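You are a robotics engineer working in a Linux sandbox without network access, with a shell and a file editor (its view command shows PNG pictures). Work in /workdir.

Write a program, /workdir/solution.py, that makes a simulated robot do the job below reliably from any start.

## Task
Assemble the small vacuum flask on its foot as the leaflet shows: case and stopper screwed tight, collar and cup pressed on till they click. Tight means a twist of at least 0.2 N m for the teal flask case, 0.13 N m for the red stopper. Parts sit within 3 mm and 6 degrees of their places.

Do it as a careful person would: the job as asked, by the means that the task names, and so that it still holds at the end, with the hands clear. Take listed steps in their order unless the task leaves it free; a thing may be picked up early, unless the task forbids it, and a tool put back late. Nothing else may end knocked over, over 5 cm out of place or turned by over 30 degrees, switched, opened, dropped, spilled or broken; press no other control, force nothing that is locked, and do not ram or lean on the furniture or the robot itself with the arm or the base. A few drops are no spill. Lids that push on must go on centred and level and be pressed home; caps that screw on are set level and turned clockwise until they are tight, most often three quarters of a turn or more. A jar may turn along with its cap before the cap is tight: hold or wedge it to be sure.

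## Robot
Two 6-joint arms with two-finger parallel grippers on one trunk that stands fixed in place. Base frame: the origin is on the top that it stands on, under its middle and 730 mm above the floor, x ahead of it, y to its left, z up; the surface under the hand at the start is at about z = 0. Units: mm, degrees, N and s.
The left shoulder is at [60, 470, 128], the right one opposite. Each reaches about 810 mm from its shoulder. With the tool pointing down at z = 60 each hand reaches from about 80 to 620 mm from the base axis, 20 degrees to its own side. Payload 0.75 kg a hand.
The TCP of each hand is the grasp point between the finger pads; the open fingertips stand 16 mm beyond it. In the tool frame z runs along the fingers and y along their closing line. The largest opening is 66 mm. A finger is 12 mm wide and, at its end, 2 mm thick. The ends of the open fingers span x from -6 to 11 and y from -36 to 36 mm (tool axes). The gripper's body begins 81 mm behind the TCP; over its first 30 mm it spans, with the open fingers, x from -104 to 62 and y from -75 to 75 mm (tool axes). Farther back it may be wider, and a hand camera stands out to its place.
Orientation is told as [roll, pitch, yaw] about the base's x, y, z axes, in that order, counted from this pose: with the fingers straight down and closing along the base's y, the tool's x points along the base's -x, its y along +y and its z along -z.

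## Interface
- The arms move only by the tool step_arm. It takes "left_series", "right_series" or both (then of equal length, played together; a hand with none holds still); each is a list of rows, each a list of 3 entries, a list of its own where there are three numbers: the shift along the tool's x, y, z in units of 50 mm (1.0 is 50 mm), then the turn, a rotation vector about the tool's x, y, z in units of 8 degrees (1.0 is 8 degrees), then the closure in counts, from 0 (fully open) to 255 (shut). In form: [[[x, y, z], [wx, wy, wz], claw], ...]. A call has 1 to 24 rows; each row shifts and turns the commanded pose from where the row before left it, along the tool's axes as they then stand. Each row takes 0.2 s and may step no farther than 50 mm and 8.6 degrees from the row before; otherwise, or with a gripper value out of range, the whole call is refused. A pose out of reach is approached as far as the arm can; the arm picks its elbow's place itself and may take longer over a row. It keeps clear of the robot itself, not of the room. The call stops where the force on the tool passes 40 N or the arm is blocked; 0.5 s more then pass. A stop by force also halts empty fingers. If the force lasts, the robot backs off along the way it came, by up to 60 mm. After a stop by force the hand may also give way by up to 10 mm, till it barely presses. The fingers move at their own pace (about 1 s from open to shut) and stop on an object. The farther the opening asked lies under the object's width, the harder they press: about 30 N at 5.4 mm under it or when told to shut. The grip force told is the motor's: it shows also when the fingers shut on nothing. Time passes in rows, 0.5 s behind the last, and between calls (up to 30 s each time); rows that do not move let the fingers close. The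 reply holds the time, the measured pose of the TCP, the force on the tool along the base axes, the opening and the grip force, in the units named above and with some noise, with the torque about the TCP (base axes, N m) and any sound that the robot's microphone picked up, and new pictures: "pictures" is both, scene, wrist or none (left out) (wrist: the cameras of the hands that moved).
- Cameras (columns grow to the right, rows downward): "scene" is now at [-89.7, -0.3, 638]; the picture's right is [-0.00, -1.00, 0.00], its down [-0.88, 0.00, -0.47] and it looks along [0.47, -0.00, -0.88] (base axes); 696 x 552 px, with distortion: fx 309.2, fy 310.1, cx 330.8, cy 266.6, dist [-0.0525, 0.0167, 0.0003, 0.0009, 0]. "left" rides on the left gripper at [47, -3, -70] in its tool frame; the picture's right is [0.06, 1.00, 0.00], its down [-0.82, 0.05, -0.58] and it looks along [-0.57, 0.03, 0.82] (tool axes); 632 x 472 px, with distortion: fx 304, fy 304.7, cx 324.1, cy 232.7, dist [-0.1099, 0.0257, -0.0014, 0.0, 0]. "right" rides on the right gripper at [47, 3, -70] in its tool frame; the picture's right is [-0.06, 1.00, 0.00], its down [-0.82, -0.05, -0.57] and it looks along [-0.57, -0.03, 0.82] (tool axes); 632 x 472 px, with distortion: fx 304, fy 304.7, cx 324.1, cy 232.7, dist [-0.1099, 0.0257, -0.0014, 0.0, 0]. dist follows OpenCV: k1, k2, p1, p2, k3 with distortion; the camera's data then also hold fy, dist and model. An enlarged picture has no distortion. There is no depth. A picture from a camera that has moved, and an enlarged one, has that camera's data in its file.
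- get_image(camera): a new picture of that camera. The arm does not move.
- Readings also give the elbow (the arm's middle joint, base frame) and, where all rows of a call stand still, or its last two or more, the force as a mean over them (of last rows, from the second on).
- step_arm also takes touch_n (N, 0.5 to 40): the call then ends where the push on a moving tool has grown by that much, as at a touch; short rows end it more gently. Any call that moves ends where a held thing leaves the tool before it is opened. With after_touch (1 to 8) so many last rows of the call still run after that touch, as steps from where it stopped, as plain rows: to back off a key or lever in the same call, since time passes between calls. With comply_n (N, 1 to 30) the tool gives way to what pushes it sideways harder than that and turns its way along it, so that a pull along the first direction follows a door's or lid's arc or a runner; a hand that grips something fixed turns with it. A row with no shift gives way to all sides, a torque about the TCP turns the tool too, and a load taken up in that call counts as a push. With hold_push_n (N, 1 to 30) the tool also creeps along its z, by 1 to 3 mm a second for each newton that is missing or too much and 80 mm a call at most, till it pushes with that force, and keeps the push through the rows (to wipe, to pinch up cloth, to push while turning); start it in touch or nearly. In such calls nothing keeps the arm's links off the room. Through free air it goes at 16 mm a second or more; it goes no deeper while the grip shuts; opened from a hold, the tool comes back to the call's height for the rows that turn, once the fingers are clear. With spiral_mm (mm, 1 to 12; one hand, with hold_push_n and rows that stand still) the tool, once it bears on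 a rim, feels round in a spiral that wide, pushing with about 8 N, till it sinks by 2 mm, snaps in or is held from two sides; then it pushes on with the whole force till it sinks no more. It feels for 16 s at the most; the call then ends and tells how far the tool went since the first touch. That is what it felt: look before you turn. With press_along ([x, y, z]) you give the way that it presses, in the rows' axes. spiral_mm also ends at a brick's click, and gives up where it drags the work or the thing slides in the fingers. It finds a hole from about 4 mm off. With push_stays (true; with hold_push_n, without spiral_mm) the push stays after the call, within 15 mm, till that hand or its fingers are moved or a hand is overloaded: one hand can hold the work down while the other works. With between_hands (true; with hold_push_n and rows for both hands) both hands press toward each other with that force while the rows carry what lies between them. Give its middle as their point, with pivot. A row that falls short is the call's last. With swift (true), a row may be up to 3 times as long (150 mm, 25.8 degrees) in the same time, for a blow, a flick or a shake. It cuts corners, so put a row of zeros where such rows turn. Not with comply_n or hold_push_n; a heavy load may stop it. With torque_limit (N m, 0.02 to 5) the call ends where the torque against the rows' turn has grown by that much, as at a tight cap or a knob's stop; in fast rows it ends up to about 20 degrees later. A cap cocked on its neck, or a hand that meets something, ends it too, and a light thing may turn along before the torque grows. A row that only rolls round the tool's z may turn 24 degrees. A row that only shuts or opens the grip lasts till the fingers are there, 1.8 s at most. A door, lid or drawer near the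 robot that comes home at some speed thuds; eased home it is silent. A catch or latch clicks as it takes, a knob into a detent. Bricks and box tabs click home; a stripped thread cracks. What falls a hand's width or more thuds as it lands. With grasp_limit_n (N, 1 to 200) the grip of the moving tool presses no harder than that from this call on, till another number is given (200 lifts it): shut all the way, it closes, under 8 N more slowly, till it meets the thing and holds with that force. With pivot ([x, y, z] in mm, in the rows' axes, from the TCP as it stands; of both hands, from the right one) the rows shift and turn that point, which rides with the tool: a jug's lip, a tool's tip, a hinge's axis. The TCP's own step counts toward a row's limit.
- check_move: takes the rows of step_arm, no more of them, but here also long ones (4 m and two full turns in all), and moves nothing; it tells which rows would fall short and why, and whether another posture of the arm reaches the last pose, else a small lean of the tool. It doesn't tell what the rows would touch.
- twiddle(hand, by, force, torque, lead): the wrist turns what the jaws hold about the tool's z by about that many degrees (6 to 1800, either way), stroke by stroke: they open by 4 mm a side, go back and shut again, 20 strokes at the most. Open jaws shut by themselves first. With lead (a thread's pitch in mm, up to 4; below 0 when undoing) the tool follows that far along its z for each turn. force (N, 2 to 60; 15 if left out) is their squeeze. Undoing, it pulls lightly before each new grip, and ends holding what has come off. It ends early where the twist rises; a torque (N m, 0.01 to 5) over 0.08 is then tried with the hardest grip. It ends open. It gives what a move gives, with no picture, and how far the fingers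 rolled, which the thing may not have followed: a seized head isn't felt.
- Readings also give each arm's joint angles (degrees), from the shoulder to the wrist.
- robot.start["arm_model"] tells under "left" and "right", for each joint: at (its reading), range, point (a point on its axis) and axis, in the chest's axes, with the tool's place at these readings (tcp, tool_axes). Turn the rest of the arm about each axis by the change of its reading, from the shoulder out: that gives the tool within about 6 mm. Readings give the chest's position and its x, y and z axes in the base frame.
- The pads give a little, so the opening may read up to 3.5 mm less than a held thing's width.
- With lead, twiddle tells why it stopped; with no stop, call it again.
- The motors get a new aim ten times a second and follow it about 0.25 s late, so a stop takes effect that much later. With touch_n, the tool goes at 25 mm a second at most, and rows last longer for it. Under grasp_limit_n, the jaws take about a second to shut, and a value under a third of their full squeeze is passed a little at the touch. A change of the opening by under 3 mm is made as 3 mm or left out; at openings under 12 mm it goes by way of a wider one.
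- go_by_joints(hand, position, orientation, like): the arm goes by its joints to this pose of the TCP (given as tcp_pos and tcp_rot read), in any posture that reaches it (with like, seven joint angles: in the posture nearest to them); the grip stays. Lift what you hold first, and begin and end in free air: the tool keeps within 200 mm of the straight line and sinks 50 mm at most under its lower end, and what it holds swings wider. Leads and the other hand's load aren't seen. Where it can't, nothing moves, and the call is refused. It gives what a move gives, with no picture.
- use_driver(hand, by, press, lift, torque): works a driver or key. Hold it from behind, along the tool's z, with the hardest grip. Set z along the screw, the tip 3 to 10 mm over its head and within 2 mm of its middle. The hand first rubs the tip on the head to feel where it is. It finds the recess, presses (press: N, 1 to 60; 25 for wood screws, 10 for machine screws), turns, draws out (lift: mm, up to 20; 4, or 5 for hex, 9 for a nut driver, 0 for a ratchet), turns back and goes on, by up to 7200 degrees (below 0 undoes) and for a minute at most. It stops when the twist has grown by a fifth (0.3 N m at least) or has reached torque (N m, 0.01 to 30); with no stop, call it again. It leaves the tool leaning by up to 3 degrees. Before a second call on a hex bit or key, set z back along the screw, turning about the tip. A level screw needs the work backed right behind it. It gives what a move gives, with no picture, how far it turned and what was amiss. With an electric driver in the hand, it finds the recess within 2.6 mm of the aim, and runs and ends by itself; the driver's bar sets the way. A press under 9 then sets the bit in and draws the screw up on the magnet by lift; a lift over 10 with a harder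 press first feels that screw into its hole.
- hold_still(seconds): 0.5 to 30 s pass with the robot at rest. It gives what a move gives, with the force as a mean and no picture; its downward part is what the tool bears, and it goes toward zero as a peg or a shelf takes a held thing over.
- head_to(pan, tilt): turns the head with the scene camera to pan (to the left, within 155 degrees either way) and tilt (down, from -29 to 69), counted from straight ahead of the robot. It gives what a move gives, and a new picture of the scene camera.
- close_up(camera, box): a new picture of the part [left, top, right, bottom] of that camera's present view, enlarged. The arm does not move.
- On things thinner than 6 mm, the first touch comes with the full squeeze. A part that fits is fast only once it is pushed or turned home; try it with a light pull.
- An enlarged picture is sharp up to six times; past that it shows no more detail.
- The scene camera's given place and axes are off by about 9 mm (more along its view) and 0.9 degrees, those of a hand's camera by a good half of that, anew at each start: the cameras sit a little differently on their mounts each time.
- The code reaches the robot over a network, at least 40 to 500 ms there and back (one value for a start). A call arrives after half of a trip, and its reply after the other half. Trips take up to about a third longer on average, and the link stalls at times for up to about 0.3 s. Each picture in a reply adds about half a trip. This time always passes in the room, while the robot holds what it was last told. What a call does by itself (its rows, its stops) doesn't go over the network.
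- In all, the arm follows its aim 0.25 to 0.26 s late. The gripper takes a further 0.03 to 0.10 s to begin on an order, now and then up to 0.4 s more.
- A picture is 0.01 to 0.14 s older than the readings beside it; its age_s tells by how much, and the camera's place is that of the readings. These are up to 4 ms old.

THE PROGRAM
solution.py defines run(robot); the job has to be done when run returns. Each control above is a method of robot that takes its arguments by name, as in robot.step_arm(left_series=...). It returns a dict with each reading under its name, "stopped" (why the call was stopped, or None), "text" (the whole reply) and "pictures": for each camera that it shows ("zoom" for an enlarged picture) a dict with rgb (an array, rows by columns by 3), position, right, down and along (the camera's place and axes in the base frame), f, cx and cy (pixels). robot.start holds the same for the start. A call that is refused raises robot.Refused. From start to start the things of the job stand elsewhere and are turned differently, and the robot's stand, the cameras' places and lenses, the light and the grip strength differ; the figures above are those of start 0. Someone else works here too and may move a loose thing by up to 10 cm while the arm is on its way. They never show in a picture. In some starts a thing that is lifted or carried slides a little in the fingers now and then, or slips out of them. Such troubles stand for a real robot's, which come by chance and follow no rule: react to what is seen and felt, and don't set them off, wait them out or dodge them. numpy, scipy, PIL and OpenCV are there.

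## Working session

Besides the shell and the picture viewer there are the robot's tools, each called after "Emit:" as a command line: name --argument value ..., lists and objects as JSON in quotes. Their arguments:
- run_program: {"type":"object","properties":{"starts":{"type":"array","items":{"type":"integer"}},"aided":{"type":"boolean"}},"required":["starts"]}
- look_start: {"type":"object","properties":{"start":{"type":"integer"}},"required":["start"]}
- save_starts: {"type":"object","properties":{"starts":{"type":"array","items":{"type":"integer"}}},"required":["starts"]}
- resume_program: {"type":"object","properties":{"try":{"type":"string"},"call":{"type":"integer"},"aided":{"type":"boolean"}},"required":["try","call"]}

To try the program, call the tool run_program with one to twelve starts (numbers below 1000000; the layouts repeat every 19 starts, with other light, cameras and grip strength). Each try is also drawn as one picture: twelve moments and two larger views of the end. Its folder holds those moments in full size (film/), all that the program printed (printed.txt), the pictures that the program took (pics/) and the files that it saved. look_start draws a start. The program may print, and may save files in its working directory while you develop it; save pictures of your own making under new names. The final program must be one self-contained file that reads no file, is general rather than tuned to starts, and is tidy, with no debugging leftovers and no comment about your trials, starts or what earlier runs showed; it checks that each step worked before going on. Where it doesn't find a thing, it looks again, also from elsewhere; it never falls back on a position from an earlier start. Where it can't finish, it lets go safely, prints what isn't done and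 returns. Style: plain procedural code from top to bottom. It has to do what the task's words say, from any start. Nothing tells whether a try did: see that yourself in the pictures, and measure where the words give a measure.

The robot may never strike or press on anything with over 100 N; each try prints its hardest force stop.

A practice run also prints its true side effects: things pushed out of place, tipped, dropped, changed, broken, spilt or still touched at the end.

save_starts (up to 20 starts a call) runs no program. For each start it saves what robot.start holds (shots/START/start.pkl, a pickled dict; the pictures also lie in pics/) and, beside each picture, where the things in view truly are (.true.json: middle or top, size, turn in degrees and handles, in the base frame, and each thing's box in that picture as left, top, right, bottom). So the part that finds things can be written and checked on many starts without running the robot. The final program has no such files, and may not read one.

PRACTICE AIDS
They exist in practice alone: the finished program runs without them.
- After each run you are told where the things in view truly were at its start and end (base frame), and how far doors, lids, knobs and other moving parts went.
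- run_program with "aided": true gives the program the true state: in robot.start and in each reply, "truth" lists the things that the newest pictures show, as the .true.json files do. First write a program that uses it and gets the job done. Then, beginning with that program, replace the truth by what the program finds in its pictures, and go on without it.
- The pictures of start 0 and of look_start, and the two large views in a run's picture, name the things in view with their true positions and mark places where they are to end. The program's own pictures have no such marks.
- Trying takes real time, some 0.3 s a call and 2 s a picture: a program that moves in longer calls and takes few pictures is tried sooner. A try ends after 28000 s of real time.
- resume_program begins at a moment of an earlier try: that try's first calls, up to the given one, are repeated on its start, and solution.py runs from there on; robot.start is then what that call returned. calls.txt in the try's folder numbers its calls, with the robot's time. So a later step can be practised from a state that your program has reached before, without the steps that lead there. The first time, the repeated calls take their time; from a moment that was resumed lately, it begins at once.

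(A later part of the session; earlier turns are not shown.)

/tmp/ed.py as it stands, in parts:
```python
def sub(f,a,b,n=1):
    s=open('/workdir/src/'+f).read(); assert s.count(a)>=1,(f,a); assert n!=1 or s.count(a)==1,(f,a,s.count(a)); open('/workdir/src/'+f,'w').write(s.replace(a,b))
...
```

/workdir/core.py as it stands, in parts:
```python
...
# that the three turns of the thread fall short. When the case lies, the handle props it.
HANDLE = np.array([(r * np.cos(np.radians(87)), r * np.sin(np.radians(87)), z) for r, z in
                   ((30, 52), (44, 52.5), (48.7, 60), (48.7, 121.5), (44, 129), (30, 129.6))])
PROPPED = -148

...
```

Emit:
run_program --starts '[95,78,83,75,71,55]'

```text
start 95: the program ran to its end; ended at 1240 s after 631 calls; force stops 0; side effects: none; picture: runs/056_start95/film.png
truly, at the start (base frame, mm): black liner cushion middle [226.0, 178.0, 10.0], turned -175.0 degrees; silvered glass liner middle [260.0, 303.0, 24.0], turned 67.0 degrees; orange shoulder ring middle [93.0, 129.0, 7.0], turned -72.0 degrees; white mouth seal middle [108.0, 38.0, 6.0], turned -49.0 degrees; teal flask case middle [379.0, -123.0, 24.0], turned -6.0 degrees; cream pouring collar middle [251.0, -195.0, 11.0], turned -10.0 degrees; red stopper middle [420.0, 24.0, 15.0], turned -72.0 degrees; cream cup middle [272.0, -320.0, 29.0], turned -162.0 degrees; flask foot middle [250.0, 30.0, 16.0], turned -90.0 degrees; flask leaflet middle [575.0, -8.0, 133.0], turned -89.0 degrees
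truly, at the end (base frame, mm): teal flask case middle [251.0, 42.0, 105.0], turned -95.0 degrees; cream cup middle [250.0, 30.0, 194.0], turned 143.0 degrees; burnt flower die middle [220.0, 640.0, 16.0], turned -90.0 degrees
#631 The flask is assembled.

start 78: the program ran to its end; ended at 1405 s after 599 calls; force stops 0; side effects: none; picture: runs/056_start78/film.png
truly, at the start (base frame, mm): black liner cushion middle [62.0, 321.0, 10.0], turned 40.0 degrees; silvered glass liner middle [9.0, 139.0, 24.0], turned -155.0 degrees; orange shoulder ring middle [241.0, 352.0, 7.0], turned 143.0 degrees; white mouth seal middle [378.0, 136.0, 6.0], turned -18.0 degrees; teal flask case middle [299.0, -254.0, 24.0], turned 91.0 degrees; cream pouring collar middle [310.0, 26.0, 11.0], turned -71.0 degrees; red stopper middle [225.0, -119.0, 15.0], turned 145.0 degrees; cream cup middle [48.0, -263.0, 29.0], turned 99.0 degrees; flask foot middle [200.0, 30.0, 16.0], turned -90.0 degrees; flask leaflet middle [524.0, 30.0, 133.0], turned -90.0 degrees
truly, at the end (base frame, mm): teal flask case middle [201.0, 42.0, 105.0], turned -95.0 degrees; cream cup middle [200.0, 30.0, 194.0], turned 31.0 degrees; burnt flower die middle [170.0, 640.0, 16.0], turned -90.0 degrees; silver foil guide middle [210.0, 820.0, 40.0], turned -90.0 degrees; new flower die middle [210.0, 820.0, 32.0], turned -90.0 degrees; black die frame middle [210.0, 820.0, 29.0], turned -90.0 degrees
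#599 The flask is assembled.

start 83: the program ran to its end; ended at 1177 s after 604 calls; force stops 0; side effects: none; picture: runs/056_start83/film.png
truly, at the start (base frame, mm): black liner cushion middle [165.0, -90.0, 10.0], turned -92.0 degrees; silvered glass liner middle [230.0, 158.0, 24.0], turned 121.0 degrees; orange shoulder ring middle [362.0, 373.0, 7.0], turned -160.0 degrees; white mouth seal middle [414.0, 268.0, 6.0], turned -89.0 degrees; teal flask case middle [350.0, -78.0, 24.0], turned 111.0 degrees; cream pouring collar middle [446.0, 68.0, 11.0], turned 93.0 degrees; red stopper middle [194.0, -257.0, 15.0], turned -67.0 degrees; cream cup middle [310.0, -170.0, 29.0], turned 175.0 degrees; flask foot middle [300.0, 30.0, 16.0], turned -90.0 degrees; flask leaflet middle [607.0, -6.0, 133.0], turned -85.0 degrees
truly, at the end (base frame, mm): teal flask case middle [300.0, 42.0, 105.0], turned -91.0 degrees; cream cup middle [300.0, 30.0, 194.0], turned -169.0 degrees; burnt flower die middle [270.0, 640.0, 16.0], turned -90.0 degrees; black die frame middle [310.0, 820.0, 29.0], turned -90.0 degrees
#604 The flask is assembled.

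start 75: the program ran to its end; ended at 1103 s after 603 calls; force stops 0; side effects: none; picture: runs/056_start75/film.png
truly, at the start (base frame, mm): black liner cushion middle [454.0, 178.0, 10.0], turned -127.0 degrees; silvered glass liner middle [242.0, 243.0, 24.0], turned -22.0 degrees; orange shoulder ring middle [187.0, 89.0, 7.0], turned -158.0 degrees; white mouth seal middle [319.0, 363.0, 6.0], turned 166.0 degrees; teal flask case middle [398.0, -166.0, 24.0], turned 97.0 degrees; cream pouring collar middle [106.0, -23.0, 11.0], turned -13.0 degrees; red stopper middle [256.0, -196.0, 15.0], turned 161.0 degrees; cream cup middle [137.0, -109.0, 29.0], turned -94.0 degrees; flask foot middle [300.0, 30.0, 16.0], turned -90.0 degrees; flask leaflet middle [615.0, 33.0, 133.0], turned -87.0 degrees
truly, at the end (base frame, mm): teal flask case middle [299.0, 42.0, 105.0], turned -88.0 degrees; cream cup middle [300.0, 30.0, 194.0], turned -177.0 degrees; burnt flower die middle [270.0, 640.0, 16.0], turned -90.0 degrees; silver foil guide middle [310.0, 820.0, 40.0], turned -90.0 degrees; new flower die middle [310.0, 820.0, 32.0], turned -90.0 degrees; black die frame middle [310.0, 820.0, 29.0], turned -90.0 degrees
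#44 Trouble: the cushion is not where it was.
#603 The flask is assembled.

start 71: the program ran to its end; ended at 1214 s after 651 calls; force stops 0; side effects: none; picture: runs/056_start71/film.png
truly, at the start (base frame, mm): black liner cushion middle [204.0, 194.0, 10.0], turned 111.0 degrees; silvered glass liner middle [379.0, 279.0, 24.0], turned -127.0 degrees; orange shoulder ring middle [376.0, 141.0, 7.0], turned 163.0 degrees; white mouth seal middle [274.0, 366.0, 6.0], turned -103.0 degrees; teal flask case middle [397.0, 9.0, 24.0], turned -156.0 degrees; cream pouring collar middle [95.0, 147.0, 11.0], turned -8.0 degrees; red stopper middle [282.0, -140.0, 15.0], turned 10.0 degrees; cream cup middle [20.0, -106.0, 29.0], turned -156.0 degrees; flask foot middle [250.0, 80.0, 16.0], turned -90.0 degrees; flask leaflet middle [575.0, 62.0, 133.0], turned -91.0 degrees
truly, at the end (base frame, mm): teal flask case middle [251.0, 92.0, 105.0], turned -96.0 degrees; cream pouring collar middle [250.0, 80.0, 193.0], turned -34.0 degrees; red stopper middle [250.0, 80.0, 203.0], turned -120.0 degrees; cream cup middle [250.0, 81.0, 195.0], turned 152.0 degrees; burnt flower die middle [220.0, 690.0, 16.0], turned -90.0 degrees
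#651 The flask is assembled.

start 55: the program ran to its end; ended at 1245 s after 614 calls; force stops 0; side effects: none; picture: runs/056_start55/film.png
truly, at the start (base frame, mm): black liner cushion middle [416.0, 137.0, 10.0], turned -169.0 degrees; silvered glass liner middle [169.0, 223.0, 24.0], turned -180.0 degrees; orange shoulder ring middle [150.0, 71.0, 7.0], turned 149.0 degrees; white mouth seal middle [336.0, 34.0, 6.0], turned -4.0 degrees; teal flask case middle [370.0, -107.0, 24.0], turned -15.0 degrees; cream pouring collar middle [283.0, -294.0, 11.0], turned 155.0 degrees; red stopper middle [233.0, -200.0, 15.0], turned 87.0 degrees; cream cup middle [131.0, -52.0, 29.0], turned -11.0 degrees; flask foot middle [250.0, -20.0, 16.0], turned -90.0 degrees; flask leaflet middle [573.0, -22.0, 133.0], turned -89.0 degrees
truly, at the end (base frame, mm): teal flask case middle [251.0, -8.0, 105.0], turned -93.0 degrees; cream pouring collar middle [250.0, -20.0, 193.0], turned 169.0 degrees; red stopper middle [250.0, -20.0, 203.0], turned 74.0 degrees; cream cup middle [250.0, -20.0, 194.0], turned -6.0 degrees; burnt flower die middle [220.0, 590.0, 16.0], turned -90.0 degrees; black die frame middle [260.0, 770.0, 29.0], turned -90.0 degrees
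#55 Trouble: the cushion slipped out of the fingers.
#614 The flask is assembled.
```

```bash
cd /workdir; for d in runs/056_*; do echo $d; grep "SPIN\|way_to_seat part=case\|way_to_table\|> drag\|heard\|S.*case\|TURN True" $d/dev.txt | sed 's/  */ /g; s/step_arm.*heard/heard/; s/helper.*//' | cut -c1-110 | tr '\n' '|' ; echo; done
```

```text
runs/056_start55
 SPIN 0.0 handle heading 0.0|< way_to_seat part=case tilt=-70 width=59 shut=0 opening=66 back=90 cost=0.7 hand=right turn=330 cpu 1.7| SPIN -0.5 handle heading 0.0| SPIN 0.0 handle heading 0.0| SPIN 2.5 handle heading 90.0|SEATED case 8 True [0.2 0. 8. ] 0.1 None| TURN True j6 28.7 T [-0.17, 0.12, -0.06] | TURN True j6 30.5 T [-0.07, 0.01, -0.03] |SEATED case 0 True [ 0.1 -0.1 0.6] 0.2 None| #401 821.1s heard: snap| TURN True j6 29.0 T [-0.18, 0.01, -0.13] | TURN True j6 42.4 T [-0.31, 0.03, -0.06] | TURN True j6 -149.4 T [-0.16, 0.0, -0.23] | TURN True j6 -148.2 T [-0.21, 0.0, -0.19] | #604 1230.7s heard: snap|
runs/056_start71
 SPIN 0 handle heading 0.0|< way_to_seat part=case tilt=-100 width=59 shut=0 opening=66 back=90 cost=2.1 hand=right turn=320 cpu 1.2| SPIN -0.5 handle heading 0.0| SPIN 0.0 handle heading 0.0| SPIN 0.0 handle heading 87.2|SEATED case 8 True [-0.1 0. 7.4] 0.1 None| TURN True j6 -34.7 T [-0.15, 0.0, -0.06] | TURN True j6 -35.4 T [-0.2, -0.17, 0.04] |SEATED case 0 True [ 0. -0.1 0.7] 0.6 None| #431 808.3s heard: snap| TURN True j6 -133.5 T [-0.11, -0.04, -0.1] | TURN True j6 -135.5 T [-0.04, -0.07, -0.09] | TURN True j6 157.8 T [-0.14, -0.03, -0.24] | TURN True j6 156.6 T [-0.04, 0.03, -0.04] | #644 1203.8s heard: snap|
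runs/056_start75
 SPIN 0.0 handle heading 0.0|< way_to_seat part=case tilt=-90 width=59 shut=0 opening=66 back=90 cost=1.8 hand=right turn=320 cpu 0.9| SPIN -1.5 handle heading 0.0| SPIN 0.0 handle heading 0.0| SPIN 5.5 handle heading 93.4|SEATED case 8 True [ 0.2 -0.1 7.4] 0.3 None| TURN True j6 -24.5 T [0.15, 0.04, 0.0] | TURN True j6 -26.1 T [0.09, 0.03, 0.01] |SEATED case 0 True [ 0.1 -0.2 0.7] 0.4 None| #385 713.2s heard: snap| TURN True j6 156.3 T [-0.16, -0.26, -0.26] | TURN True j6 154.8 T [0.18, 0.08, -0.16] | #593 1090.7s heard: snap|
runs/056_start78
 SPIN 0 handle heading 0.0|> drag|< way_to_seat part=case tilt=-70 width=59 shut=0 opening=66 back=90 cost=1.0 hand=right turn=330 cpu 1.7| SPIN -2.5 handle heading 0.0| SPIN 0.0 handle heading 0.0| SPIN 5.5 handle heading 92.6|SEATED case 8 True [0.2 0.2 7.8] 0.4 None| TURN True j6 -26.6 T [0.25, 0.15, -0.03] | TURN True j6 -26.7 T [0.23, 0.14, 0.06] |SEATED case 0 True [0.2 0. 0.7] 0.1 None| #401 938.5s heard: snap| TURN True j6 -125.8 T [0.1, 0.01, -0.12] | TURN True j6 -135.8 T [0.33, 0.04, -0.1] | TURN True j6 156.2 T [0.12, 0.07, -0.25] | TURN True j6 154.9 T [-0.13, 0.08, -0.11] | #589 1387.2s heard: snap|
runs/056_start83
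 SPIN -0.5 handle heading 0.0|< way_to_seat part=case tilt=-80 width=59 shut=0 opening=66 back=90 cost=3.0 hand=right turn=320 cpu 1.1| SPIN -1.5 handle heading 0.0| SPIN 0.5 handle heading 0.0| SPIN 4.0 handle heading 91.3|SEATED case 8 True [ 0.2 -0.1 7.8] 0.1 None| TURN True j6 -27.9 T [0.17, -0.08, -0.09] | TURN True j6 -30.3 T [0.12, 0.09, -0.01] |SEATED case 0 True [ 0.1 -0.2 0.9] 0.2 None| #387 760.6s heard: snap| TURN True j6 -57.1 T [0.26, 0.17, -0.09] | TURN True j6 -73.9 T [0.37, 0.21, -0.04] | TURN True j6 154.2 T [-0.15, -0.24, -0.24] | TURN True j6 153.0 T [-0.14, -0.1, -0.09] | #594 1163.3s heard: snap|
runs/056_start95
 SPIN 0.0 handle heading 0.0|< way_to_seat part=case tilt=-80 width=59 shut=0 opening=66 back=90 cost=0.7 hand=right turn=330 cpu 1.6| SPIN -1.0 handle heading 0.0| SPIN -0.5 handle heading 0.0| SPIN 4.0 handle heading 91.5|SEATED case 8 True [0.4 0.4 7.7] 0.1 None| TURN True j6 -27.3 T [0.05, 0.14, -0.07] | TURN True j6 -28.5 T [0.18, 0.2, 0.06] |SEATED case 0 True [ 0.1 -0.2 0.8] 0.2 None| #423 824.3s heard: snap| TURN True j6 -85.3 T [0.12, 0.07, -0.14] | TURN True j6 158.6 T [-0.05, -0.03, -0.29] | TURN True j6 156.9 T [0.12, 0.07, 0.01] | #621 1226.2s heard: snap|
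```

```bash
cd /workdir && python3 - <<'E'
exec(open('/tmp/ed.py').read())
sub('10_geometry.py','np.radians(87)','np.radians(89)',2)
sub('10_geometry.py','PROPPED = -148','PROPPED = -150')
E
./build.sh devtools.py; sed -n 48,56p core.py
```

```text
HEIGHT = {name: max(z for r, z in section) for name, section in PROFILE.items()}

# The middle line of the case's handle. It is set down pointing to the left, less the little
# that the three turns of the thread fall short. When the case lies, the handle props it.
HANDLE = np.array([(r * np.cos(np.radians(89)), r * np.sin(np.radians(89)), z) for r, z in
                   ((30, 52), (44, 52.5), (48.7, 60), (48.7, 121.5), (44, 129), (30, 129.6))])
PROPPED = -150

# The tilts at which a thing can rest on the table; at the first it is laid out.
```

Emit:
run_program --starts '[58,60,62,82,66,67,68,69,70]'

```text
start 58: the program ran to its end; ended at 1197 s after 570 calls; force stops 0; side effects: none; picture: runs/057_start58/film.png
truly, at the start (base frame, mm): black liner cushion middle [110.0, 10.0, 10.0], turned -40.0 degrees; silvered glass liner middle [177.0, -197.0, 24.0], turned 69.0 degrees; orange shoulder ring middle [405.0, 88.0, 7.0], turned -3.0 degrees; white mouth seal middle [275.0, 54.0, 6.0], turned 91.0 degrees; teal flask case middle [357.0, -205.0, 24.0], turned 160.0 degrees; cream pouring collar middle [220.0, 121.0, 11.0], turned -83.0 degrees; red stopper middle [121.0, -99.0, 15.0], turned 75.0 degrees; cream cup middle [199.0, -399.0, 29.0], turned -149.0 degrees; flask foot middle [250.0, -20.0, 16.0], turned -90.0 degrees; flask leaflet middle [574.0, -20.0, 133.0], turned -90.0 degrees
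truly, at the end (base frame, mm): teal flask case middle [250.0, -8.0, 105.0], turned -91.0 degrees; cream pouring collar middle [250.0, -20.0, 193.0], turned -119.0 degrees; red stopper middle [250.0, -20.0, 203.0], turned -24.0 degrees; cream cup middle [250.0, -20.0, 194.0], turned 123.0 degrees; burnt flower die middle [220.0, 590.0, 16.0], turned -90.0 degrees; silver foil guide middle [260.0, 770.0, 40.0], turned -90.0 degrees; new flower die middle [260.0, 770.0, 32.0], turned -90.0 degrees; black die frame middle [260.0, 770.0, 29.0], turned -90.0 degrees
#570 The flask is assembled.

start 60: the program ran to its end; ended at 1284 s after 573 calls; force stops 0; side effects: none; picture: runs/057_start60/film.png
truly, at the start (base frame, mm): black liner cushion middle [441.0, 0.0, 10.0], turned 153.0 degrees; silvered glass liner middle [157.0, 26.0, 24.0], turned 130.0 degrees; orange shoulder ring middle [323.0, 281.0, 7.0], turned -17.0 degrees; white mouth seal middle [294.0, 174.0, 6.0], turned -106.0 degrees; teal flask case middle [326.0, -214.0, 24.0], turned -159.0 degrees; cream pouring collar middle [200.0, 219.0, 11.0], turned 97.0 degrees; red stopper middle [448.0, -101.0, 15.0], turned -56.0 degrees; cream cup middle [174.0, -213.0, 29.0], turned 31.0 degrees; flask foot middle [300.0, 30.0, 16.0], turned -90.0 degrees; flask leaflet middle [595.0, -4.0, 133.0], turned -90.0 degrees
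truly, at the end (base frame, mm): teal flask case middle [300.0, 42.0, 105.0], turned -92.0 degrees; cream cup middle [300.0, 30.0, 194.0], turned -47.0 degrees; burnt flower die middle [270.0, 640.0, 16.0], turned -90.0 degrees; silver foil guide middle [310.0, 820.0, 40.0], turned -90.0 degrees; new flower die middle [310.0, 820.0, 32.0], turned -90.0 degrees; black die frame middle [310.0, 820.0, 29.0], turned -90.0 degrees
#573 The flask is assembled.

start 62: the program ran to its end; ended at 1176 s after 659 calls; force stops 0; side effects: none; picture: runs/057_start62/film.png
truly, at the start (base frame, mm): black liner cushion middle [256.0, 46.0, 10.0], turned 38.0 degrees; silvered glass liner middle [442.0, -145.0, 24.0], turned -32.0 degrees; orange shoulder ring middle [193.0, -39.0, 7.0], turned 72.0 degrees; white mouth seal middle [465.0, 63.0, 6.0], turned 116.0 degrees; teal flask case middle [387.0, -471.0, 24.0], turned 74.0 degrees; cream pouring collar middle [155.0, -300.0, 11.0], turned -68.0 degrees; red stopper middle [399.0, -2.0, 15.0], turned -15.0 degrees; cream cup middle [322.0, -206.0, 29.0], turned 7.0 degrees; flask foot middle [300.0, -70.0, 16.0], turned -90.0 degrees; flask leaflet middle [623.0, -55.0, 133.0], turned -90.0 degrees
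truly, at the end (base frame, mm): teal flask case middle [300.0, -58.0, 105.0], turned -88.0 degrees; cream pouring collar middle [300.0, -70.0, 193.0], turned 118.0 degrees; red stopper middle [300.0, -70.0, 203.0], turned -49.0 degrees; cream cup middle [300.0, -70.0, 195.0], turned 17.0 degrees; burnt flower die middle [270.0, 540.0, 16.0], turned -90.0 degrees; silver foil guide middle [310.0, 720.0, 40.0], turned -90.0 degrees; new flower die middle [310.0, 720.0, 32.0], turned -90.0 degrees; black die frame middle [310.0, 720.0, 29.0], turned -90.0 degrees
#192 Trouble: the seal slipped out of the fingers.
#545 Trouble: it found no way there; nothing moved.
, line 2168, in g
    r=f(job,*a,**k)
  File "solution.py", line 1967, in screw
    take_aim(job, hand)
    ~~~~~~~~^^^^^^^^^^^
  File "solution.py", line 1022, in take_aim
    act(job, "go_by_joints", hand=hand, position=tool[:3, 3].tolist(), orientation=turn.tolist(),
    ~~~^^^^^^^^^^^^^^^^^^^^^^^^^^^^^^^^^^^^^^^^^^^^^^^^^^^^^^^^^^^^^^^^^^^^^^^^^^^^^^^^^^^^^^^^^^
        like=np.insert(joints, 2, 0).tolist())
        ^^^^^^^^^^^^^^^^^^^^^^^^^^^^^^^^^^^^^^
  File "solution.py", line 2147, in act
    try: r=_act(job,control,**k)
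           ~~~~^^^^^^^^^^^^^^^^^
  File "solution.py", line 982, in act
    reply = getattr(job.robot, control)(**arguments)
    return self._answer()
           ~~~~~~~~~~~~^^
Refused: it found no way there; nothing moved

#658 The flask is assembled.

start 82: the program ran to its end; ended at 1138 s after 595 calls; force stops 0; side effects: none; picture: runs/057_start82/film.png
truly, at the start (base frame, mm): black liner cushion middle [161.0, 31.0, 10.0], turned -119.0 degrees; silvered glass liner middle [383.0, 282.0, 24.0], turned -74.0 degrees; orange shoulder ring middle [449.0, 80.0, 7.0], turned 98.0 degrees; white mouth seal middle [209.0, 133.0, 6.0], turned -146.0 degrees; teal flask case middle [443.0, -162.0, 24.0], turned -166.0 degrees; cream pouring collar middle [129.0, 101.0, 11.0], turned -7.0 degrees; red stopper middle [192.0, -141.0, 15.0], turned 27.0 degrees; cream cup middle [212.0, -241.0, 29.0], turned -19.0 degrees; flask foot middle [300.0, 30.0, 16.0], turned -90.0 degrees; flask leaflet middle [624.0, 30.0, 133.0], turned -90.0 degrees
truly, at the end (base frame, mm): teal flask case middle [299.0, 42.0, 105.0], turned -87.0 degrees; cream cup middle [300.0, 30.0, 194.0], turned -98.0 degrees; burnt flower die middle [270.0, 640.0, 16.0], turned -90.0 degrees; silver foil guide middle [310.0, 820.0, 40.0], turned -90.0 degrees; new flower die middle [310.0, 820.0, 32.0], turned -90.0 degrees; black die frame middle [310.0, 820.0, 29.0], turned -90.0 degrees
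#595 The flask is assembled.

start 66: the program ran to its end; ended at 1135 s after 635 calls; force stops 0; side effects: none; picture: runs/057_start66/film.png
truly, at the start (base frame, mm): black liner cushion middle [133.0, -94.0, 10.0], turned -51.0 degrees; silvered glass liner middle [393.0, -210.0, 24.0], turned 30.0 degrees; orange shoulder ring middle [149.0, 198.0, 7.0], turned -176.0 degrees; white mouth seal middle [431.0, 142.0, 6.0], turned 178.0 degrees; teal flask case middle [394.0, 15.0, 24.0], turned -27.0 degrees; cream pouring collar middle [181.0, -249.0, 11.0], turned 40.0 degrees; red stopper middle [194.0, -385.0, 15.0], turned -162.0 degrees; cream cup middle [361.0, -395.0, 29.0], turned -35.0 degrees; flask foot middle [250.0, -120.0, 16.0], turned -90.0 degrees; flask leaflet middle [574.0, -120.0, 133.0], turned -90.0 degrees
truly, at the end (base frame, mm): teal flask case middle [250.0, -108.0, 105.0], turned -90.0 degrees; cream pouring collar middle [250.0, -120.0, 193.0], turned -65.0 degrees; red stopper middle [250.0, -120.0, 203.0], turned 62.0 degrees; cream cup middle [250.0, -120.0, 194.0], turned 7.0 degrees; burnt flower die middle [220.0, 490.0, 16.0], turned -90.0 degrees; silver foil guide middle [260.0, 670.0, 40.0], turned -90.0 degrees; new flower die middle [260.0, 670.0, 32.0], turned -90.0 degrees; black die frame middle [260.0, 670.0, 29.0], turned -90.0 degrees; foil head leaflet middle [573.0, 670.0, 133.0], turned -90.0 degrees; flask foot middle [250.0, -120.0, 16.0], turned -92.0 degrees
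#149 Trouble: the ring slipped out of the fingers.
#635 The flask is assembled.

start 67: the program ran to its end; ended at 1148 s after 585 calls; force stops 0; side effects: none; picture: runs/057_start67/film.png
truly, at the start (base frame, mm): black liner cushion middle [395.0, -143.0, 10.0], turned -42.0 degrees; silvered glass liner middle [215.0, 184.0, 24.0], turned 86.0 degrees; orange shoulder ring middle [384.0, 121.0, 7.0], turned -108.0 degrees; white mouth seal middle [122.0, -61.0, 6.0], turned -114.0 degrees; teal flask case middle [210.0, -276.0, 24.0], turned 112.0 degrees; cream pouring collar middle [373.0, -230.0, 11.0], turned 108.0 degrees; red stopper middle [118.0, -143.0, 15.0], turned 114.0 degrees; cream cup middle [362.0, -53.0, 29.0], turned -139.0 degrees; flask foot middle [250.0, -70.0, 16.0], turned -90.0 degrees; flask leaflet middle [562.0, -112.0, 133.0], turned -90.0 degrees
truly, at the end (base frame, mm): teal flask case middle [250.0, -58.0, 105.0], turned -92.0 degrees; cream pouring collar middle [250.0, -70.0, 193.0], turned 108.0 degrees; red stopper middle [250.0, -70.0, 203.0], turned 23.0 degrees; cream cup middle [250.0, -70.0, 195.0], turned 150.0 degrees; burnt flower die middle [220.0, 540.0, 16.0], turned -90.0 degrees; silver foil guide middle [260.0, 720.0, 40.0], turned -90.0 degrees; black die frame middle [260.0, 720.0, 29.0], turned -90.0 degrees; foil head leaflet middle [574.0, 720.0, 133.0], turned -90.0 degrees
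#585 The flask is assembled.

start 68: the program ran to its end; ended at 1220 s after 666 calls; force stops 0; side effects: none; picture: runs/057_start68/film.png
truly, at the start (base frame, mm): black liner cushion middle [438.0, 195.0, 10.0], turned -3.0 degrees; silvered glass liner middle [301.0, 190.0, 24.0], turned -32.0 degrees; orange shoulder ring middle [190.0, 195.0, 7.0], turned 155.0 degrees; white mouth seal middle [411.0, -57.0, 6.0], turned -137.0 degrees; teal flask case middle [391.0, -193.0, 24.0], turned -180.0 degrees; cream pouring collar middle [428.0, 66.0, 11.0], turned 49.0 degrees; red stopper middle [261.0, -100.0, 15.0], turned -53.0 degrees; cream cup middle [139.0, 43.0, 29.0], turned -112.0 degrees; flask foot middle [300.0, 30.0, 16.0], turned -90.0 degrees; flask leaflet middle [624.0, 30.0, 133.0], turned -90.0 degrees
truly, at the end (base frame, mm): teal flask case middle [300.0, 42.0, 105.0], turned -91.0 degrees; cream cup middle [300.0, 30.0, 194.0], turned -53.0 degrees; burnt flower die middle [270.0, 640.0, 16.0], turned -90.0 degrees; silver foil guide middle [310.0, 820.0, 40.0], turned -90.0 degrees; black die frame middle [310.0, 820.0, 29.0], turned -90.0 degrees
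#275 Trouble: the case sits askew.
#666 The flask is assembled.

start 69: the program ran to its end; ended at 1045 s after 586 calls; force stops 0; side effects: none; picture: runs/057_start69/film.png
truly, at the start (base frame, mm): black liner cushion middle [137.0, 228.0, 10.0], turned 5.0 degrees; silvered glass liner middle [347.0, -49.0, 24.0], turned -83.0 degrees; orange shoulder ring middle [217.0, 306.0, 7.0], turned -24.0 degrees; white mouth seal middle [356.0, 207.0, 6.0], turned 86.0 degrees; teal flask case middle [145.0, -93.0, 24.0], turned 49.0 degrees; cream pouring collar middle [94.0, 124.0, 11.0], turned 23.0 degrees; red stopper middle [260.0, -287.0, 15.0], turned 125.0 degrees; cream cup middle [121.0, -232.0, 29.0], turned -12.0 degrees; flask leaflet middle [524.0, 30.0, 133.0], turned -90.0 degrees; flask foot middle [200.0, 30.0, 16.0], turned -90.0 degrees
truly, at the end (base frame, mm): teal flask case middle [201.0, 42.0, 105.0], turned -94.0 degrees; cream pouring collar middle [200.0, 30.0, 193.0], turned 13.0 degrees; red stopper middle [200.0, 30.0, 203.0], turned 55.0 degrees; cream cup middle [200.0, 30.0, 195.0], turned -73.0 degrees; burnt flower die middle [170.0, 640.0, 16.0], turned -90.0 degrees; silver foil guide middle [210.0, 820.0, 40.0], turned -90.0 degrees; new flower die middle [210.0, 820.0, 32.0], turned -90.0 degrees; black die frame middle [210.0, 820.0, 29.0], turned -90.0 degrees
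#124 Trouble: the ring is not where it was.
#586 The flask is assembled.

start 70: the program ran to its end; ended at 1143 s after 667 calls; force stops 0; side effects: none; picture: runs/057_start70/film.png
truly, at the start (base frame, mm): black liner cushion middle [201.0, 39.0, 10.0], turned -145.0 degrees; silvered glass liner middle [240.0, 175.0, 24.0], turned 40.0 degrees; orange shoulder ring middle [442.0, 157.0, 7.0], turned 101.0 degrees; white mouth seal middle [251.0, 305.0, 6.0], turned -87.0 degrees; teal flask case middle [391.0, -18.0, 25.0], turned -19.0 degrees; cream pouring collar middle [229.0, -115.0, 11.0], turned 6.0 degrees; red stopper middle [331.0, -137.0, 15.0], turned -84.0 degrees; cream cup middle [298.0, -248.0, 29.0], turned -23.0 degrees; flask foot middle [300.0, -20.0, 16.0], turned -90.0 degrees; flask leaflet middle [607.0, -92.0, 133.0], turned -95.0 degrees
truly, at the end (base frame, mm): teal flask case middle [300.0, -8.0, 105.0], turned -88.0 degrees; cream pouring collar middle [300.0, -20.0, 193.0], turned -43.0 degrees; red stopper middle [300.0, -20.0, 203.0], turned -140.0 degrees; cream cup middle [300.0, -20.0, 194.0], turned -2.0 degrees; burnt flower die middle [270.0, 590.0, 16.0], turned -90.0 degrees; silver foil guide middle [310.0, 770.0, 40.0], turned -90.0 degrees; black die frame middle [310.0, 770.0, 29.0], turned -90.0 degrees
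#133 Trouble: the ring slipped out of the fingers.
#667 The flask is assembled.
```

```bash
cd /workdir; cp -r src /tmp/src_057; f=runs/057_start62/dev.txt; n=$(grep -n REFUSED $f | head -1 | cut -d: -f1); sed -n "$((n-14)),$((n+75))p" $f | grep -v "share" | sed 's/  */ /g; s/step_arm //; s/_series//; s/.press_along.: \[[^]]*\]//' | cut -c1-190
```

```text
 #536 985.0s r {'right': 3} at [297. -71.4 232.5] F [0.9, 1.2, 1.9] open 50.3 grip 0.0 
 #537 985.9s r {'right': 1} at [299.3 -71.2 230.7] F [-0.9, 0.8, 1.1] open 50.3 grip 0.0 
 #538 986.9s r {'right': 1} at [301.3 -72.2 226.5] F [0.1, 0.9, 1.6] open 50.3 grip 0.0 
 #539 987.7s r {'right': 1} at [299.5 -72.3 224.5] F [1.0, 2.0, 1.1] open 50.3 grip 0.1 
 #540 988.5s r {'right': 1} at [297. -71.1 224.6] F [2.3, 1.4, 0.5] open 50.3 grip 0.0 
 #541 989.4s r {'right': 1} at [299.4 -71.8 224.2] F [1.6, 2.2, 1.6] open 50.3 grip 0.0 
 #542 990.2s r {'right': 1} at [298.7 -71.5 221.9] F [1.8, 3.4, 2.4] open 50.3 grip 0.0 
 #543 991.9s r {'right': 2, 'grasp_limit_n': 20} at [298. -71.9 222.4] F [-0.6, -1.0, 0.0] open 36.7 grip 19.3 
 #544 992.9s r {'right': 20, 'hold_push_n': 3, 'torque_limit': 0.22} at [298.3 -71.4 222.1] F [0.0, 0.8, 0.7] open 36.7 grip 19.2 stopped in row 3 (right hand): the torque grew by the amount
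 TURN True j6 -158.7 T [0.07, -0.07, -0.25] helper [-0.3, -0.5, 2.6] 190.6 []
 #545 994.4s r {'right': 20, 'hold_push_n': 3, 'torque_limit': 0.22} at [298.4 -71.5 222.1] F [-1.4, -2.6, 0.2] open 36.7 grip 20.0 stopped in row 5 (right hand): the torque grew by the amou
 TURN True j6 -157.9 T [0.05, -0.09, -0.11] helper [-0.2, -0.3, 5.6] 190.6 []
REFUSED go_by_joints it found no way there; nothing moved
!! Trouble: it found no way there; nothing moved.
 #546 995.8s l {'left': 2} at [299.3 -62.8 188.8] F [-0.1, -0.2, 0.1] open 58.8 grip 0.0 
 #547 997.4s l {'left': 5} at [314.4 -21.1 173.7] F [2.6, -3.4, -1.7] open 58.8 grip 0.0 
 #548 998.3s go_by_joints l {} at [314.1 -20.7 173.5] F [-0.3, -0.1, 0.6] open 58.8 grip 0.0 
 #549 1003.0s l {'left': 20} at [251.3 468.1 279.4] F [2.4, -0.2, 2.4] open 58.8 grip 0.0 
 #550 1004.3s r {'right': 2} at [298.5 -71.4 222.4] F [-0.4, -0.3, -0.4] open 48.8 grip 0.0 
 #551 1006.0s r {'right': 5} at [298.3 -72.6 265.6] F [-2.8, -3.9, -3.2] open 48.8 grip 0.1 
 #552 1006.8s go_by_joints r {} at [298.7 -72.2 265.8] F [2.3, 4.2, 2.5] open 48.8 grip 0.0 
 #553 1012.3s r {'right': 24} at [ 301.9 -419.6 298.8] F [2.1, 1.4, 1.6] open 48.8 grip 0.1 
 #554 1014.1s r {'right': 6} at [ 251. -470.7 279.8] F [2.0, -0.7, 2.2] open 48.8 grip 0.1 
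> survey
< survey None cpu 0.4
> mount stopper
SEATED stopper 10 True [ 0.9 -1.1 0.3] 0.8 None
> seen_closely stopper
 #559 1019.8s l {'left': 19} at [310.9 1.8 272.6] F [-1.7, 2.3, -1.3] open 58.8 grip 0.2 
 #561 1025.6s l {'left': 20} at [249.1 469.5 279.1] F [1.4, -0.1, 1.5] open 58.8 grip 0.0 
< seen_closely True cpu 0.4
> tighten stopper
> from_above stopper 9 50
< from_above part=stopper tilt=0 opening=50 back=45 cost=0.8 hand=right turn=60 cpu 0.6
> screw 11 4 1.5
 #562 1027.2s r {'right': 2} at [ 250. -471.5 278.9] F [1.6, -0.7, 0.8] open 48.8 grip 0.1 
 #563 1031.1s r {'right': 16} at [298.3 -69.6 272.5] F [-3.1, -3.9, -3.3] open 48.8 grip 0.0 
 #565 1033.4s r {'right': 3} at [298.4 -71.1 247. ] F [3.5, 4.9, 2.7] open 48.8 grip 0.0 
 #567 1039.6s r {'right': 22} at [298.1 -71.5 247.3] F [1.6, 3.0, 1.9] open 48.8 grip 0.1 
 #569 1042.0s r {'right': 3} at [297.4 -72.6 278.2] F [-3.5, -5.4, -3.5] open 48.8 grip 0.0 
< screw False cpu 0.8
 #570 1047.5s r {'right': 24} at [ 301.4 -419.1 302. ] F [3.2, 0.2, 1.1] open 48.8 grip 0.1 
 #571 1049.4s r {'right': 6} at [ 249.6 -469.3 279.3] F [2.0, 0.8, 1.4] open 48.8 grip 0.2 
> hold_collar left
> from_beside left collar 11
< from_beside part=collar tilt=-90 opening=66 back=55 cost=0.5 hand=left turn=70 cpu 0.1
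 #572 1050.8s l {'left': 2} at [246.3 471.1 278.9] F [0.7, -0.4, -0.3] open 65.7 grip 0.1 
 #573 1055.3s l {'left': 19} at [319.4 -9.1 192. ] F [-2.6, 1.1, 0.5] open 65.7 grip 0.1 
 #575 1057.7s l {'left': 3} at [312.1 -30.9 191.2] F [-1.0, 2.8, -0.1] open 65.7 grip 0.1 
 #577 1060.2s l {'left': 4} at [301. -62.6 197.6] F [-1.8, 3.1, -0.1] open 65.7 grip 0.1 
 #578 1061.0s l {'left': 1} at [301.8 -63.5 196.4] F [0.6, -0.7, 1.4] open 65.7 grip 0.1 
 #579 1061.9s l {'left': 1} at [301.1 -63.5 195. ] F [0.5, -1.2, 0.5] open 65.7 grip 0.0 
 #580 1062.7s l {'left': 1} at [298.5 -62.7 195.5] F [0.2, -0.2, 1.1] open 65.7 grip 0.0 
 #581 1063.5s l {'left': 1} at [299.3 -63.3 195. ] F [-0.6, 0.6, 0.9] open 65.7 grip 0.1 
 #582 1064.4s l {'left': 1} at [299.5 -63.4 193.3] F [1.2, -0.9, 1.2] open 65.7 grip 0.0 
 #583 1065.2s l {'left': 1} at [299.4 -63.3 190.7] F [1.0, 1.0, 1.5] open 65.7 grip 0.1 
 #584 1067.0s l {'left': 2, 'grasp_limit_n': 20} at [299.5 -63.3 187.8] F [0.5, -0.2, 3.7] open 46.3 grip 19.3 
 #585 1069.7s l {'left': 10, 'hold_push_n': 3, , 'push_stays': True} at [299.4 -63.2 187.8] F [-0.1, 1.7, 3.0] open 46.3 grip 19.2 
< hold_collar None cpu 0.7
> screw 20 8
 #586 1070.7s r {'right': 2} at [ 248.2 -470. 278.9] F [0.7, -0.3, -1.4] open 48.8 grip 0.0 
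 #587 1074.7s r {'right': 16} at [297.2 -71.5 270.6] F [-2.4, -5.8, -2.4] open 48.8 grip 0.0 
 #589 1077.1s r {'right': 3} at [297.5 -71.2 246.7] F [3.0, 5.6, 2.1] open 48.8 grip 0.0 
 #590 1077.9s r {'right': 1} at [295.8 -70.6 247.4] F [0.6, 2.0, -0.5] open 48.8 grip 0.0 
 #591 1078.7s r {'right': 1} at [296.9 -71.3 249.8] F [0.2, 0.0, -1.9] open 48.8 grip 0.1 
 #593 1085.0s r {'right': 22} at [298.4 -72.8 254.9] F [0.8, 1.3, 1.1] open 48.8 grip 0.0 
 #595 1087.3s r {'right': 3} at [298.7 -71.6 228.1] F [2.2, 5.4, 2.0] open 48.8 grip 0.2 
 #596 1088.2s r {'right': 1} at [298.1 -71.7 228.8] F [2.0, 3.1, 0.2] open 48.8 grip 0.0 
 #597 1089.0s r {'right': 1} at [297.8 -71.7 226.3] F [3.0, 5.2, 1.3] open 48.8 grip 0.0 
 #598 1090.5s r {'right': 2, 'grasp_limit_n': 20} at [297.5 -71.9 226.6] F [3.2, 5.8, 2.3] open 36.7 grip 18.7 
 #599 1091.5s r {'right': 20, 'hold_push_n': 3, 'torque_limit': 0.22} at [296.8 -72.4 227. ] F [-2.3, -2.3, -0.8] open 36.8 grip 19.5 stopped in row 2 (right hand): the torque grew by the am
 TURN True j6 -158.2 T [0.22, -0.05, -0.28] helper [-0.5, 0.0, 5.3] 187.8 []
 #600 1093.0s r {'right': 20, 'hold_push_n': 3, 'torque_limit': 0.22} at [297.9 -71.9 226.7] F [-0.6, -0.6, -0.2] open 36.8 grip 19.3 stopped in row 5 (right hand): the torque grew by the am
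 TURN True j6 -157.1 T [0.08, -0.08, -0.06] helper [-1.1, 0.6, 5.2] 187.5 []
 #601 1093.9s go_by_joints r {} at [297.9 -72. 226.7] F [0.3, 1.6, 1.7] open 36.8 grip 19.0 
 #602 1095.1s r {'right': 2} at [298.2 -71.8 226.7] F [0.3, 2.0, 1.2] open 49.8 grip 0.2 
 #603 1096.2s r {'right': 2} at [297.6 -72.2 242. ] F [-2.4, -4.0, -3.1] open 49.8 grip 0.2 
```

```bash
cd /workdir; f=runs/057_start68/dev.txt; n=$(grep -n "sits askew" $f | head -1 | cut -d: -f1); sed -n "$((n-32)),$((n+50))p" $f | sed 's/  */ /g; s/step_arm //; s/_series//; s/.press_along.: \[[^]]*\]//; s/ sd .*//' | cut -c1-150
```

```text
 #252 471.1s r {'right': 2} at seat+[ 0.2 -0.5 146.3] 1.4deg F [0.0, 0.3, 0.4] open 55.8 grip 32.9 
 #253 472.3s r {'right': 2} at seat+[ -0.8 -2. 132.2] 1.6deg F [1.1, 1.3, 0.1] open 55.8 grip 32.5 
 #254 473.3s r {'right': 1} at seat+[ -0.4 -1.5 129.4] 2.0deg F [-1.6, -3.0, -0.8] open 55.8 grip 32.5 
 #255 474.2s r {'right': 1} at seat+[ 0.8 1.4 131.2] 1.4deg F [-1.1, -1.8, -0.9] open 55.8 grip 32.8 
 #256 475.2s r {'right': 1} at seat+[ 0.3 1.1 131.1] 1.5deg F [-1.3, -2.3, -0.5] open 55.8 grip 32.4 
 #257 476.2s r {'right': 1} at seat+[ -0.3 0.3 126.1] 1.7deg F [0.8, 0.3, 0.0] open 55.8 grip 32.7 
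 #258 477.2s r {'right': 1} at seat+[ -0.2 0.5 121.8] 1.6deg F [0.3, -0.5, -0.1] open 55.8 grip 32.9 
 #259 478.2s r {'right': 1} at seat+[ -0.5 0.1 118.3] 1.7deg F [0.1, 0.8, 1.2] open 55.8 grip 32.8 
 #260 479.1s r {'right': 1} at seat+[ -0.2 0.4 114.9] 1.7deg F [0.8, 0.4, 1.0] open 55.8 grip 32.4 
 #261 480.1s r {'right': 1} at seat+[ -0.3 0.1 110.4] 1.7deg F [0.5, 0.0, 0.4] open 55.8 grip 32.9 
< lower 110.37596033980253 cpu 0.1
 077@262 right case share 0.87 n 441 surprise 0.5 step [-0.01 0.01 -0.07 0.02 0.02 -0. ]
 078@262 right foot share 0.38 n 34 surprise 3.7 step [ 2.49 0.41 -1.56 0.17 -0.61 0.18]
 #263 488.4s r {'right': 10} at seat+[-0.4 -2.5 34.5] 0.5deg F [-0.1, 0.6, -0.1] open 55.8 grip 32.5 
 SPIN 0.5 handle heading 89.7
 #265 490.3s r {'right': 3} at seat+[-1.3 -3.3 19.2] 0.8deg F [-0.4, -1.4, 0.3] open 55.8 grip 32.9 
 081@266 right case share 0.81 n 441 surprise 0.5 step [-0.03 0.06 -0.06 0.03 0.02 0.01]
 082@266 right foot share 0.89 n 71 surprise 7.5 step [-1.38 -3.97 -4.35 -0.9 0.03 0.67]
> lower right case 7 1.2
 #267 496.3s r {'right': 1} at seat+[-0.4 -0.3 19. ] 0.7deg F [0.5, -0.6, -0.5] open 55.8 grip 32.2 
 #268 497.3s r {'right': 1} at seat+[-0.6 0.2 16.9] 0.5deg F [-0.1, 0.9, 0.2] open 55.8 grip 32.0 
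 #269 498.2s r {'right': 1} at seat+[-0.6 0.1 13.1] 0.5deg F [0.8, -0.7, 0.4] open 55.8 grip 32.7 
 #270 499.2s r {'right': 1} at seat+[-0.8 0.2 9.9] 0.6deg F [0.7, 0.4, 0.2] open 55.8 grip 32.3 
 #271 500.2s r {'right': 1} at seat+[-1.1 0.3 7.3] 0.7deg F [-0.5, -1.3, 2.7] open 55.8 grip 32.8 
< lower 7.284015220844651 cpu 0.1
 #272 501.6s r {'right': 2} at [298.9 30.6 161.6] F [-0.7, -0.7, 0.2] open 65.7 grip 0.1 
 #273 503.3s r {'right': 5} at [298.9 30.9 183.2] F [1.9, 1.7, -0.7] open 65.7 grip 0.0 
 #274 505.1s r {'right': 5} at [331. 1.8 186.9] F [-3.8, -2.7, 0.7] open 65.7 grip 0.0 
> inspect right case 8
 085@275 right foot share 0.69 n 256 surprise 6.1 step [-1.72 -3.79 -3.32 -0.57 -0.12 0.73]
 086@275 right case share 0.85 n 498 surprise 1.5 step [-1.1 -3.62 -3.83 -1.66 -0.42 0.03]
SEATED case 8 False [-1. -3.4 4.5] 1.7 None
!! Trouble: the case sits askew.
 #276 513.2s r {'right': 17} at [ 250.6 -467.7 280.1] F [1.8, -0.1, 0.5] open 65.7 grip 0.1 
> survey
< survey None cpu 0.5
> mount case
SEATED case 8 True [ 0.6 -0.1 7.2] 0.3 None
> seen_closely case
 #281 519.3s l {'left': 16} at [276.2 69.3 282.7] F [-1.8, 4.0, -1.4] open 27.3 grip 0.1 
 087@282 left case share 0.74 n 507 surprise 1.7 step [-1.52 0.01 1.21 -0.01 -0.21 -0.03]
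 #283 524.6s l {'left': 16} at [251.3 468.5 279.5] F [2.7, 0.1, 2.0] open 27.3 grip 0.1 
< seen_closely True cpu 0.4
> tighten case
> from_above case 11 62
< from_above part=case tilt=0 opening=62 back=45 cost=0.8 hand=left turn=300 cpu 0.4
> screw 28 8
 #284 526.5s l {'left': 2} at [249.9 469.3 279.2] F [1.5, -0.4, -0.1] open 62.3 grip 0.1 
 #285 530.9s l {'left': 18} at [296. 32.3 252.6] F [-2.8, 5.4, -3.6] open 62.3 grip 0.1 
 088@286 left case share 0.60 n 522 surprise 0.6 step [-0.18 -0.14 -0.61 0.06 0.05 -0.01]
 #287 533.6s l {'left': 3} at [296.3 28.1 228.9] F [3.3, -5.9, 2.9] open 62.3 grip 0.1 
 089@288 left case share 0.70 n 515 surprise 0.7 step [-0.05 -0.02 -0.4 0.04 -0.03 0. ]
 #289 540.3s l {'left': 22} at [295.3 28.5 229.7] F [0.3, -1.3, 0.4] open 62.3 grip 0.1 
 090@290 left foot share 0.91 n 183 surprise 1.5 step [-1.04 -0.49 -1.02 -0.06 0.15 -0.06]
 091@290 left case share 0.65 n 515 surprise 0.7 step [ 0.19 0.19 -0.24 0.2 0.03 -0. ]
 #291 543.0s l {'left': 2} at [296.4 27.6 210. ] F [3.6, -5.8, 2.1] open 62.3 grip 0.1 
 #292 544.1s l {'left': 1} at [297.3 30.1 210. ] F [2.7, -6.1, 1.3] open 62.3 grip 0.0 
 #293 545.2s l {'left': 1} at [297.1 30.7 210.1] F [1.2, -2.2, -0.2] open 62.3 grip 0.2 
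 #294 546.1s l {'left': 1} at [296.6 29. 210.3] F [2.2, -4.1, 0.7] open 62.3 grip 0.0 
 #295 547.1s l {'left': 1} at [296.7 28.9 205.9] F [2.4, -5.7, 2.3] open 62.3 grip 0.1 
 #296 548.8s l {'left': 2, 'grasp_limit_n': 28} at [296.3 29.2 205.8] F [3.0, -5.7, -0.1] open 44.3 grip 25.9 
 #297 553.6s l {'left': 20, 'hold_push_n': 3, 'torque_limit': 0.3} at [295.5 30.3 205.3] F [2.6, -2.3, 9.1] open 44.3 grip 25.4 
 #298 558.3s l {'left': 20, 'hold_push_n': 3, 'torque_limit': 0.3} at [296.1 29.8 204.3] F [0.8, -3.6, 13.6] open 44.3 grip 25.6 
 #299 563.1s l {'left': 20, 'hold_push_n': 3, 'torque_limit': 0.3} at [297.8 31. 204.1] F [0.5, -1.0, 11.1] open 44.3 grip 25.6 
 TURN False j6 -139.7 T [0.54, 0.04, 0.05] helper [0.9, -0.6, 0.1] 280.3 []
 #300 564.1s go_by_joints l {} at [297.4 31.1 204.3] F [-0.3, 2.8, 0.2] open 44.3 grip 26.0 
 #301 565.9s l {'left': 2} at [297.5 31.4 204.7] F [0.3, -1.2, 0.2] open 62.3 grip 0.0 
 #302 567.0s l {'left': 2} at [296.8 32.2 222.8] F [-2.3, 5.6, -2.8] open 62.3 grip 0.1 
 #303 572.7s l {'left': 24} at [297.2 31.4 221.1] F [-1.7, 4.0, -2.7] open 62.3 grip 0.0 
 #304 576.7s l {'left': 16} at [297.2 30.8 222.6] F [0.5, -0.3, 1.2] open 62.3 grip 0.0 
 092@305 left foot share 0.93 n 176 surprise 1.5 step [-0.63 -0.49 -1.21 -0.06 0.09 -0.01]
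 093@305 left case share 0.64 n 509 surprise 0.8 step [-0.07 0.3 -2.13 0.11 -0.06 -0. ]
 #306 579.7s l {'left': 2} at [296.5 29.4 212.3] F [-3.1, 5.1, -3.4] open 62.3 grip 0.1 
 #307 580.6s l {'left': 1} at [296.3 28. 211.1] F [1.9, -2.9, 2.2] open 62.3 grip 0.0 
 #308 581.6s l {'left': 1} at [296.7 27.3 206.8] F [2.4, -5.4, 2.2] open 62.3 grip 0.1 
 #309 582.6s l {'left': 1} at [295.7 29.8 203.2] F [0.8, -2.7, -0.5] open 62.3 grip 0.0 
 #310 583.5s l {'left': 1} at [296. 30.9 203.4] F [0.5, -1.4, -0.2] open 62.3 grip 0.1 
 #311 584.5s l {'left': 1} at [296.8 29.3 203.8] F [0.7, -0.4, -0.5] open 62.3 grip 0.0 
 #312 585.5s l {'left': 1} at [297.6 27.7 204. ] F [1.3, -4.2, 1.0] open 62.3 grip 0.0 
 #313 586.5s l {'left': 1} at [296. 29.3 202.2] F [1.8, -2.7, 0.6] open 62.3 grip 0.1 
 #314 588.2s l {'left': 2, 'grasp_limit_n': 28} at [295.7 29.7 202.5] F [1.7, -1.9, 0.2] open 44.0 grip 25.5 
 #315 593.0s l {'left': 20, 'hold_push_n': 3, 'torque_limit': 0.3} at [295.4 30.6 201.5] F [0.4, -1.5, 0.9] open 44.0 grip 26.1 
 #316 597.8s l {'left': 20, 'hold_push_n': 3, 'torque_limit': 0.3} at [294.8 30.7 200.5] F [0.6, -2.2, 8.1] open 44.0 grip 25.8 
```

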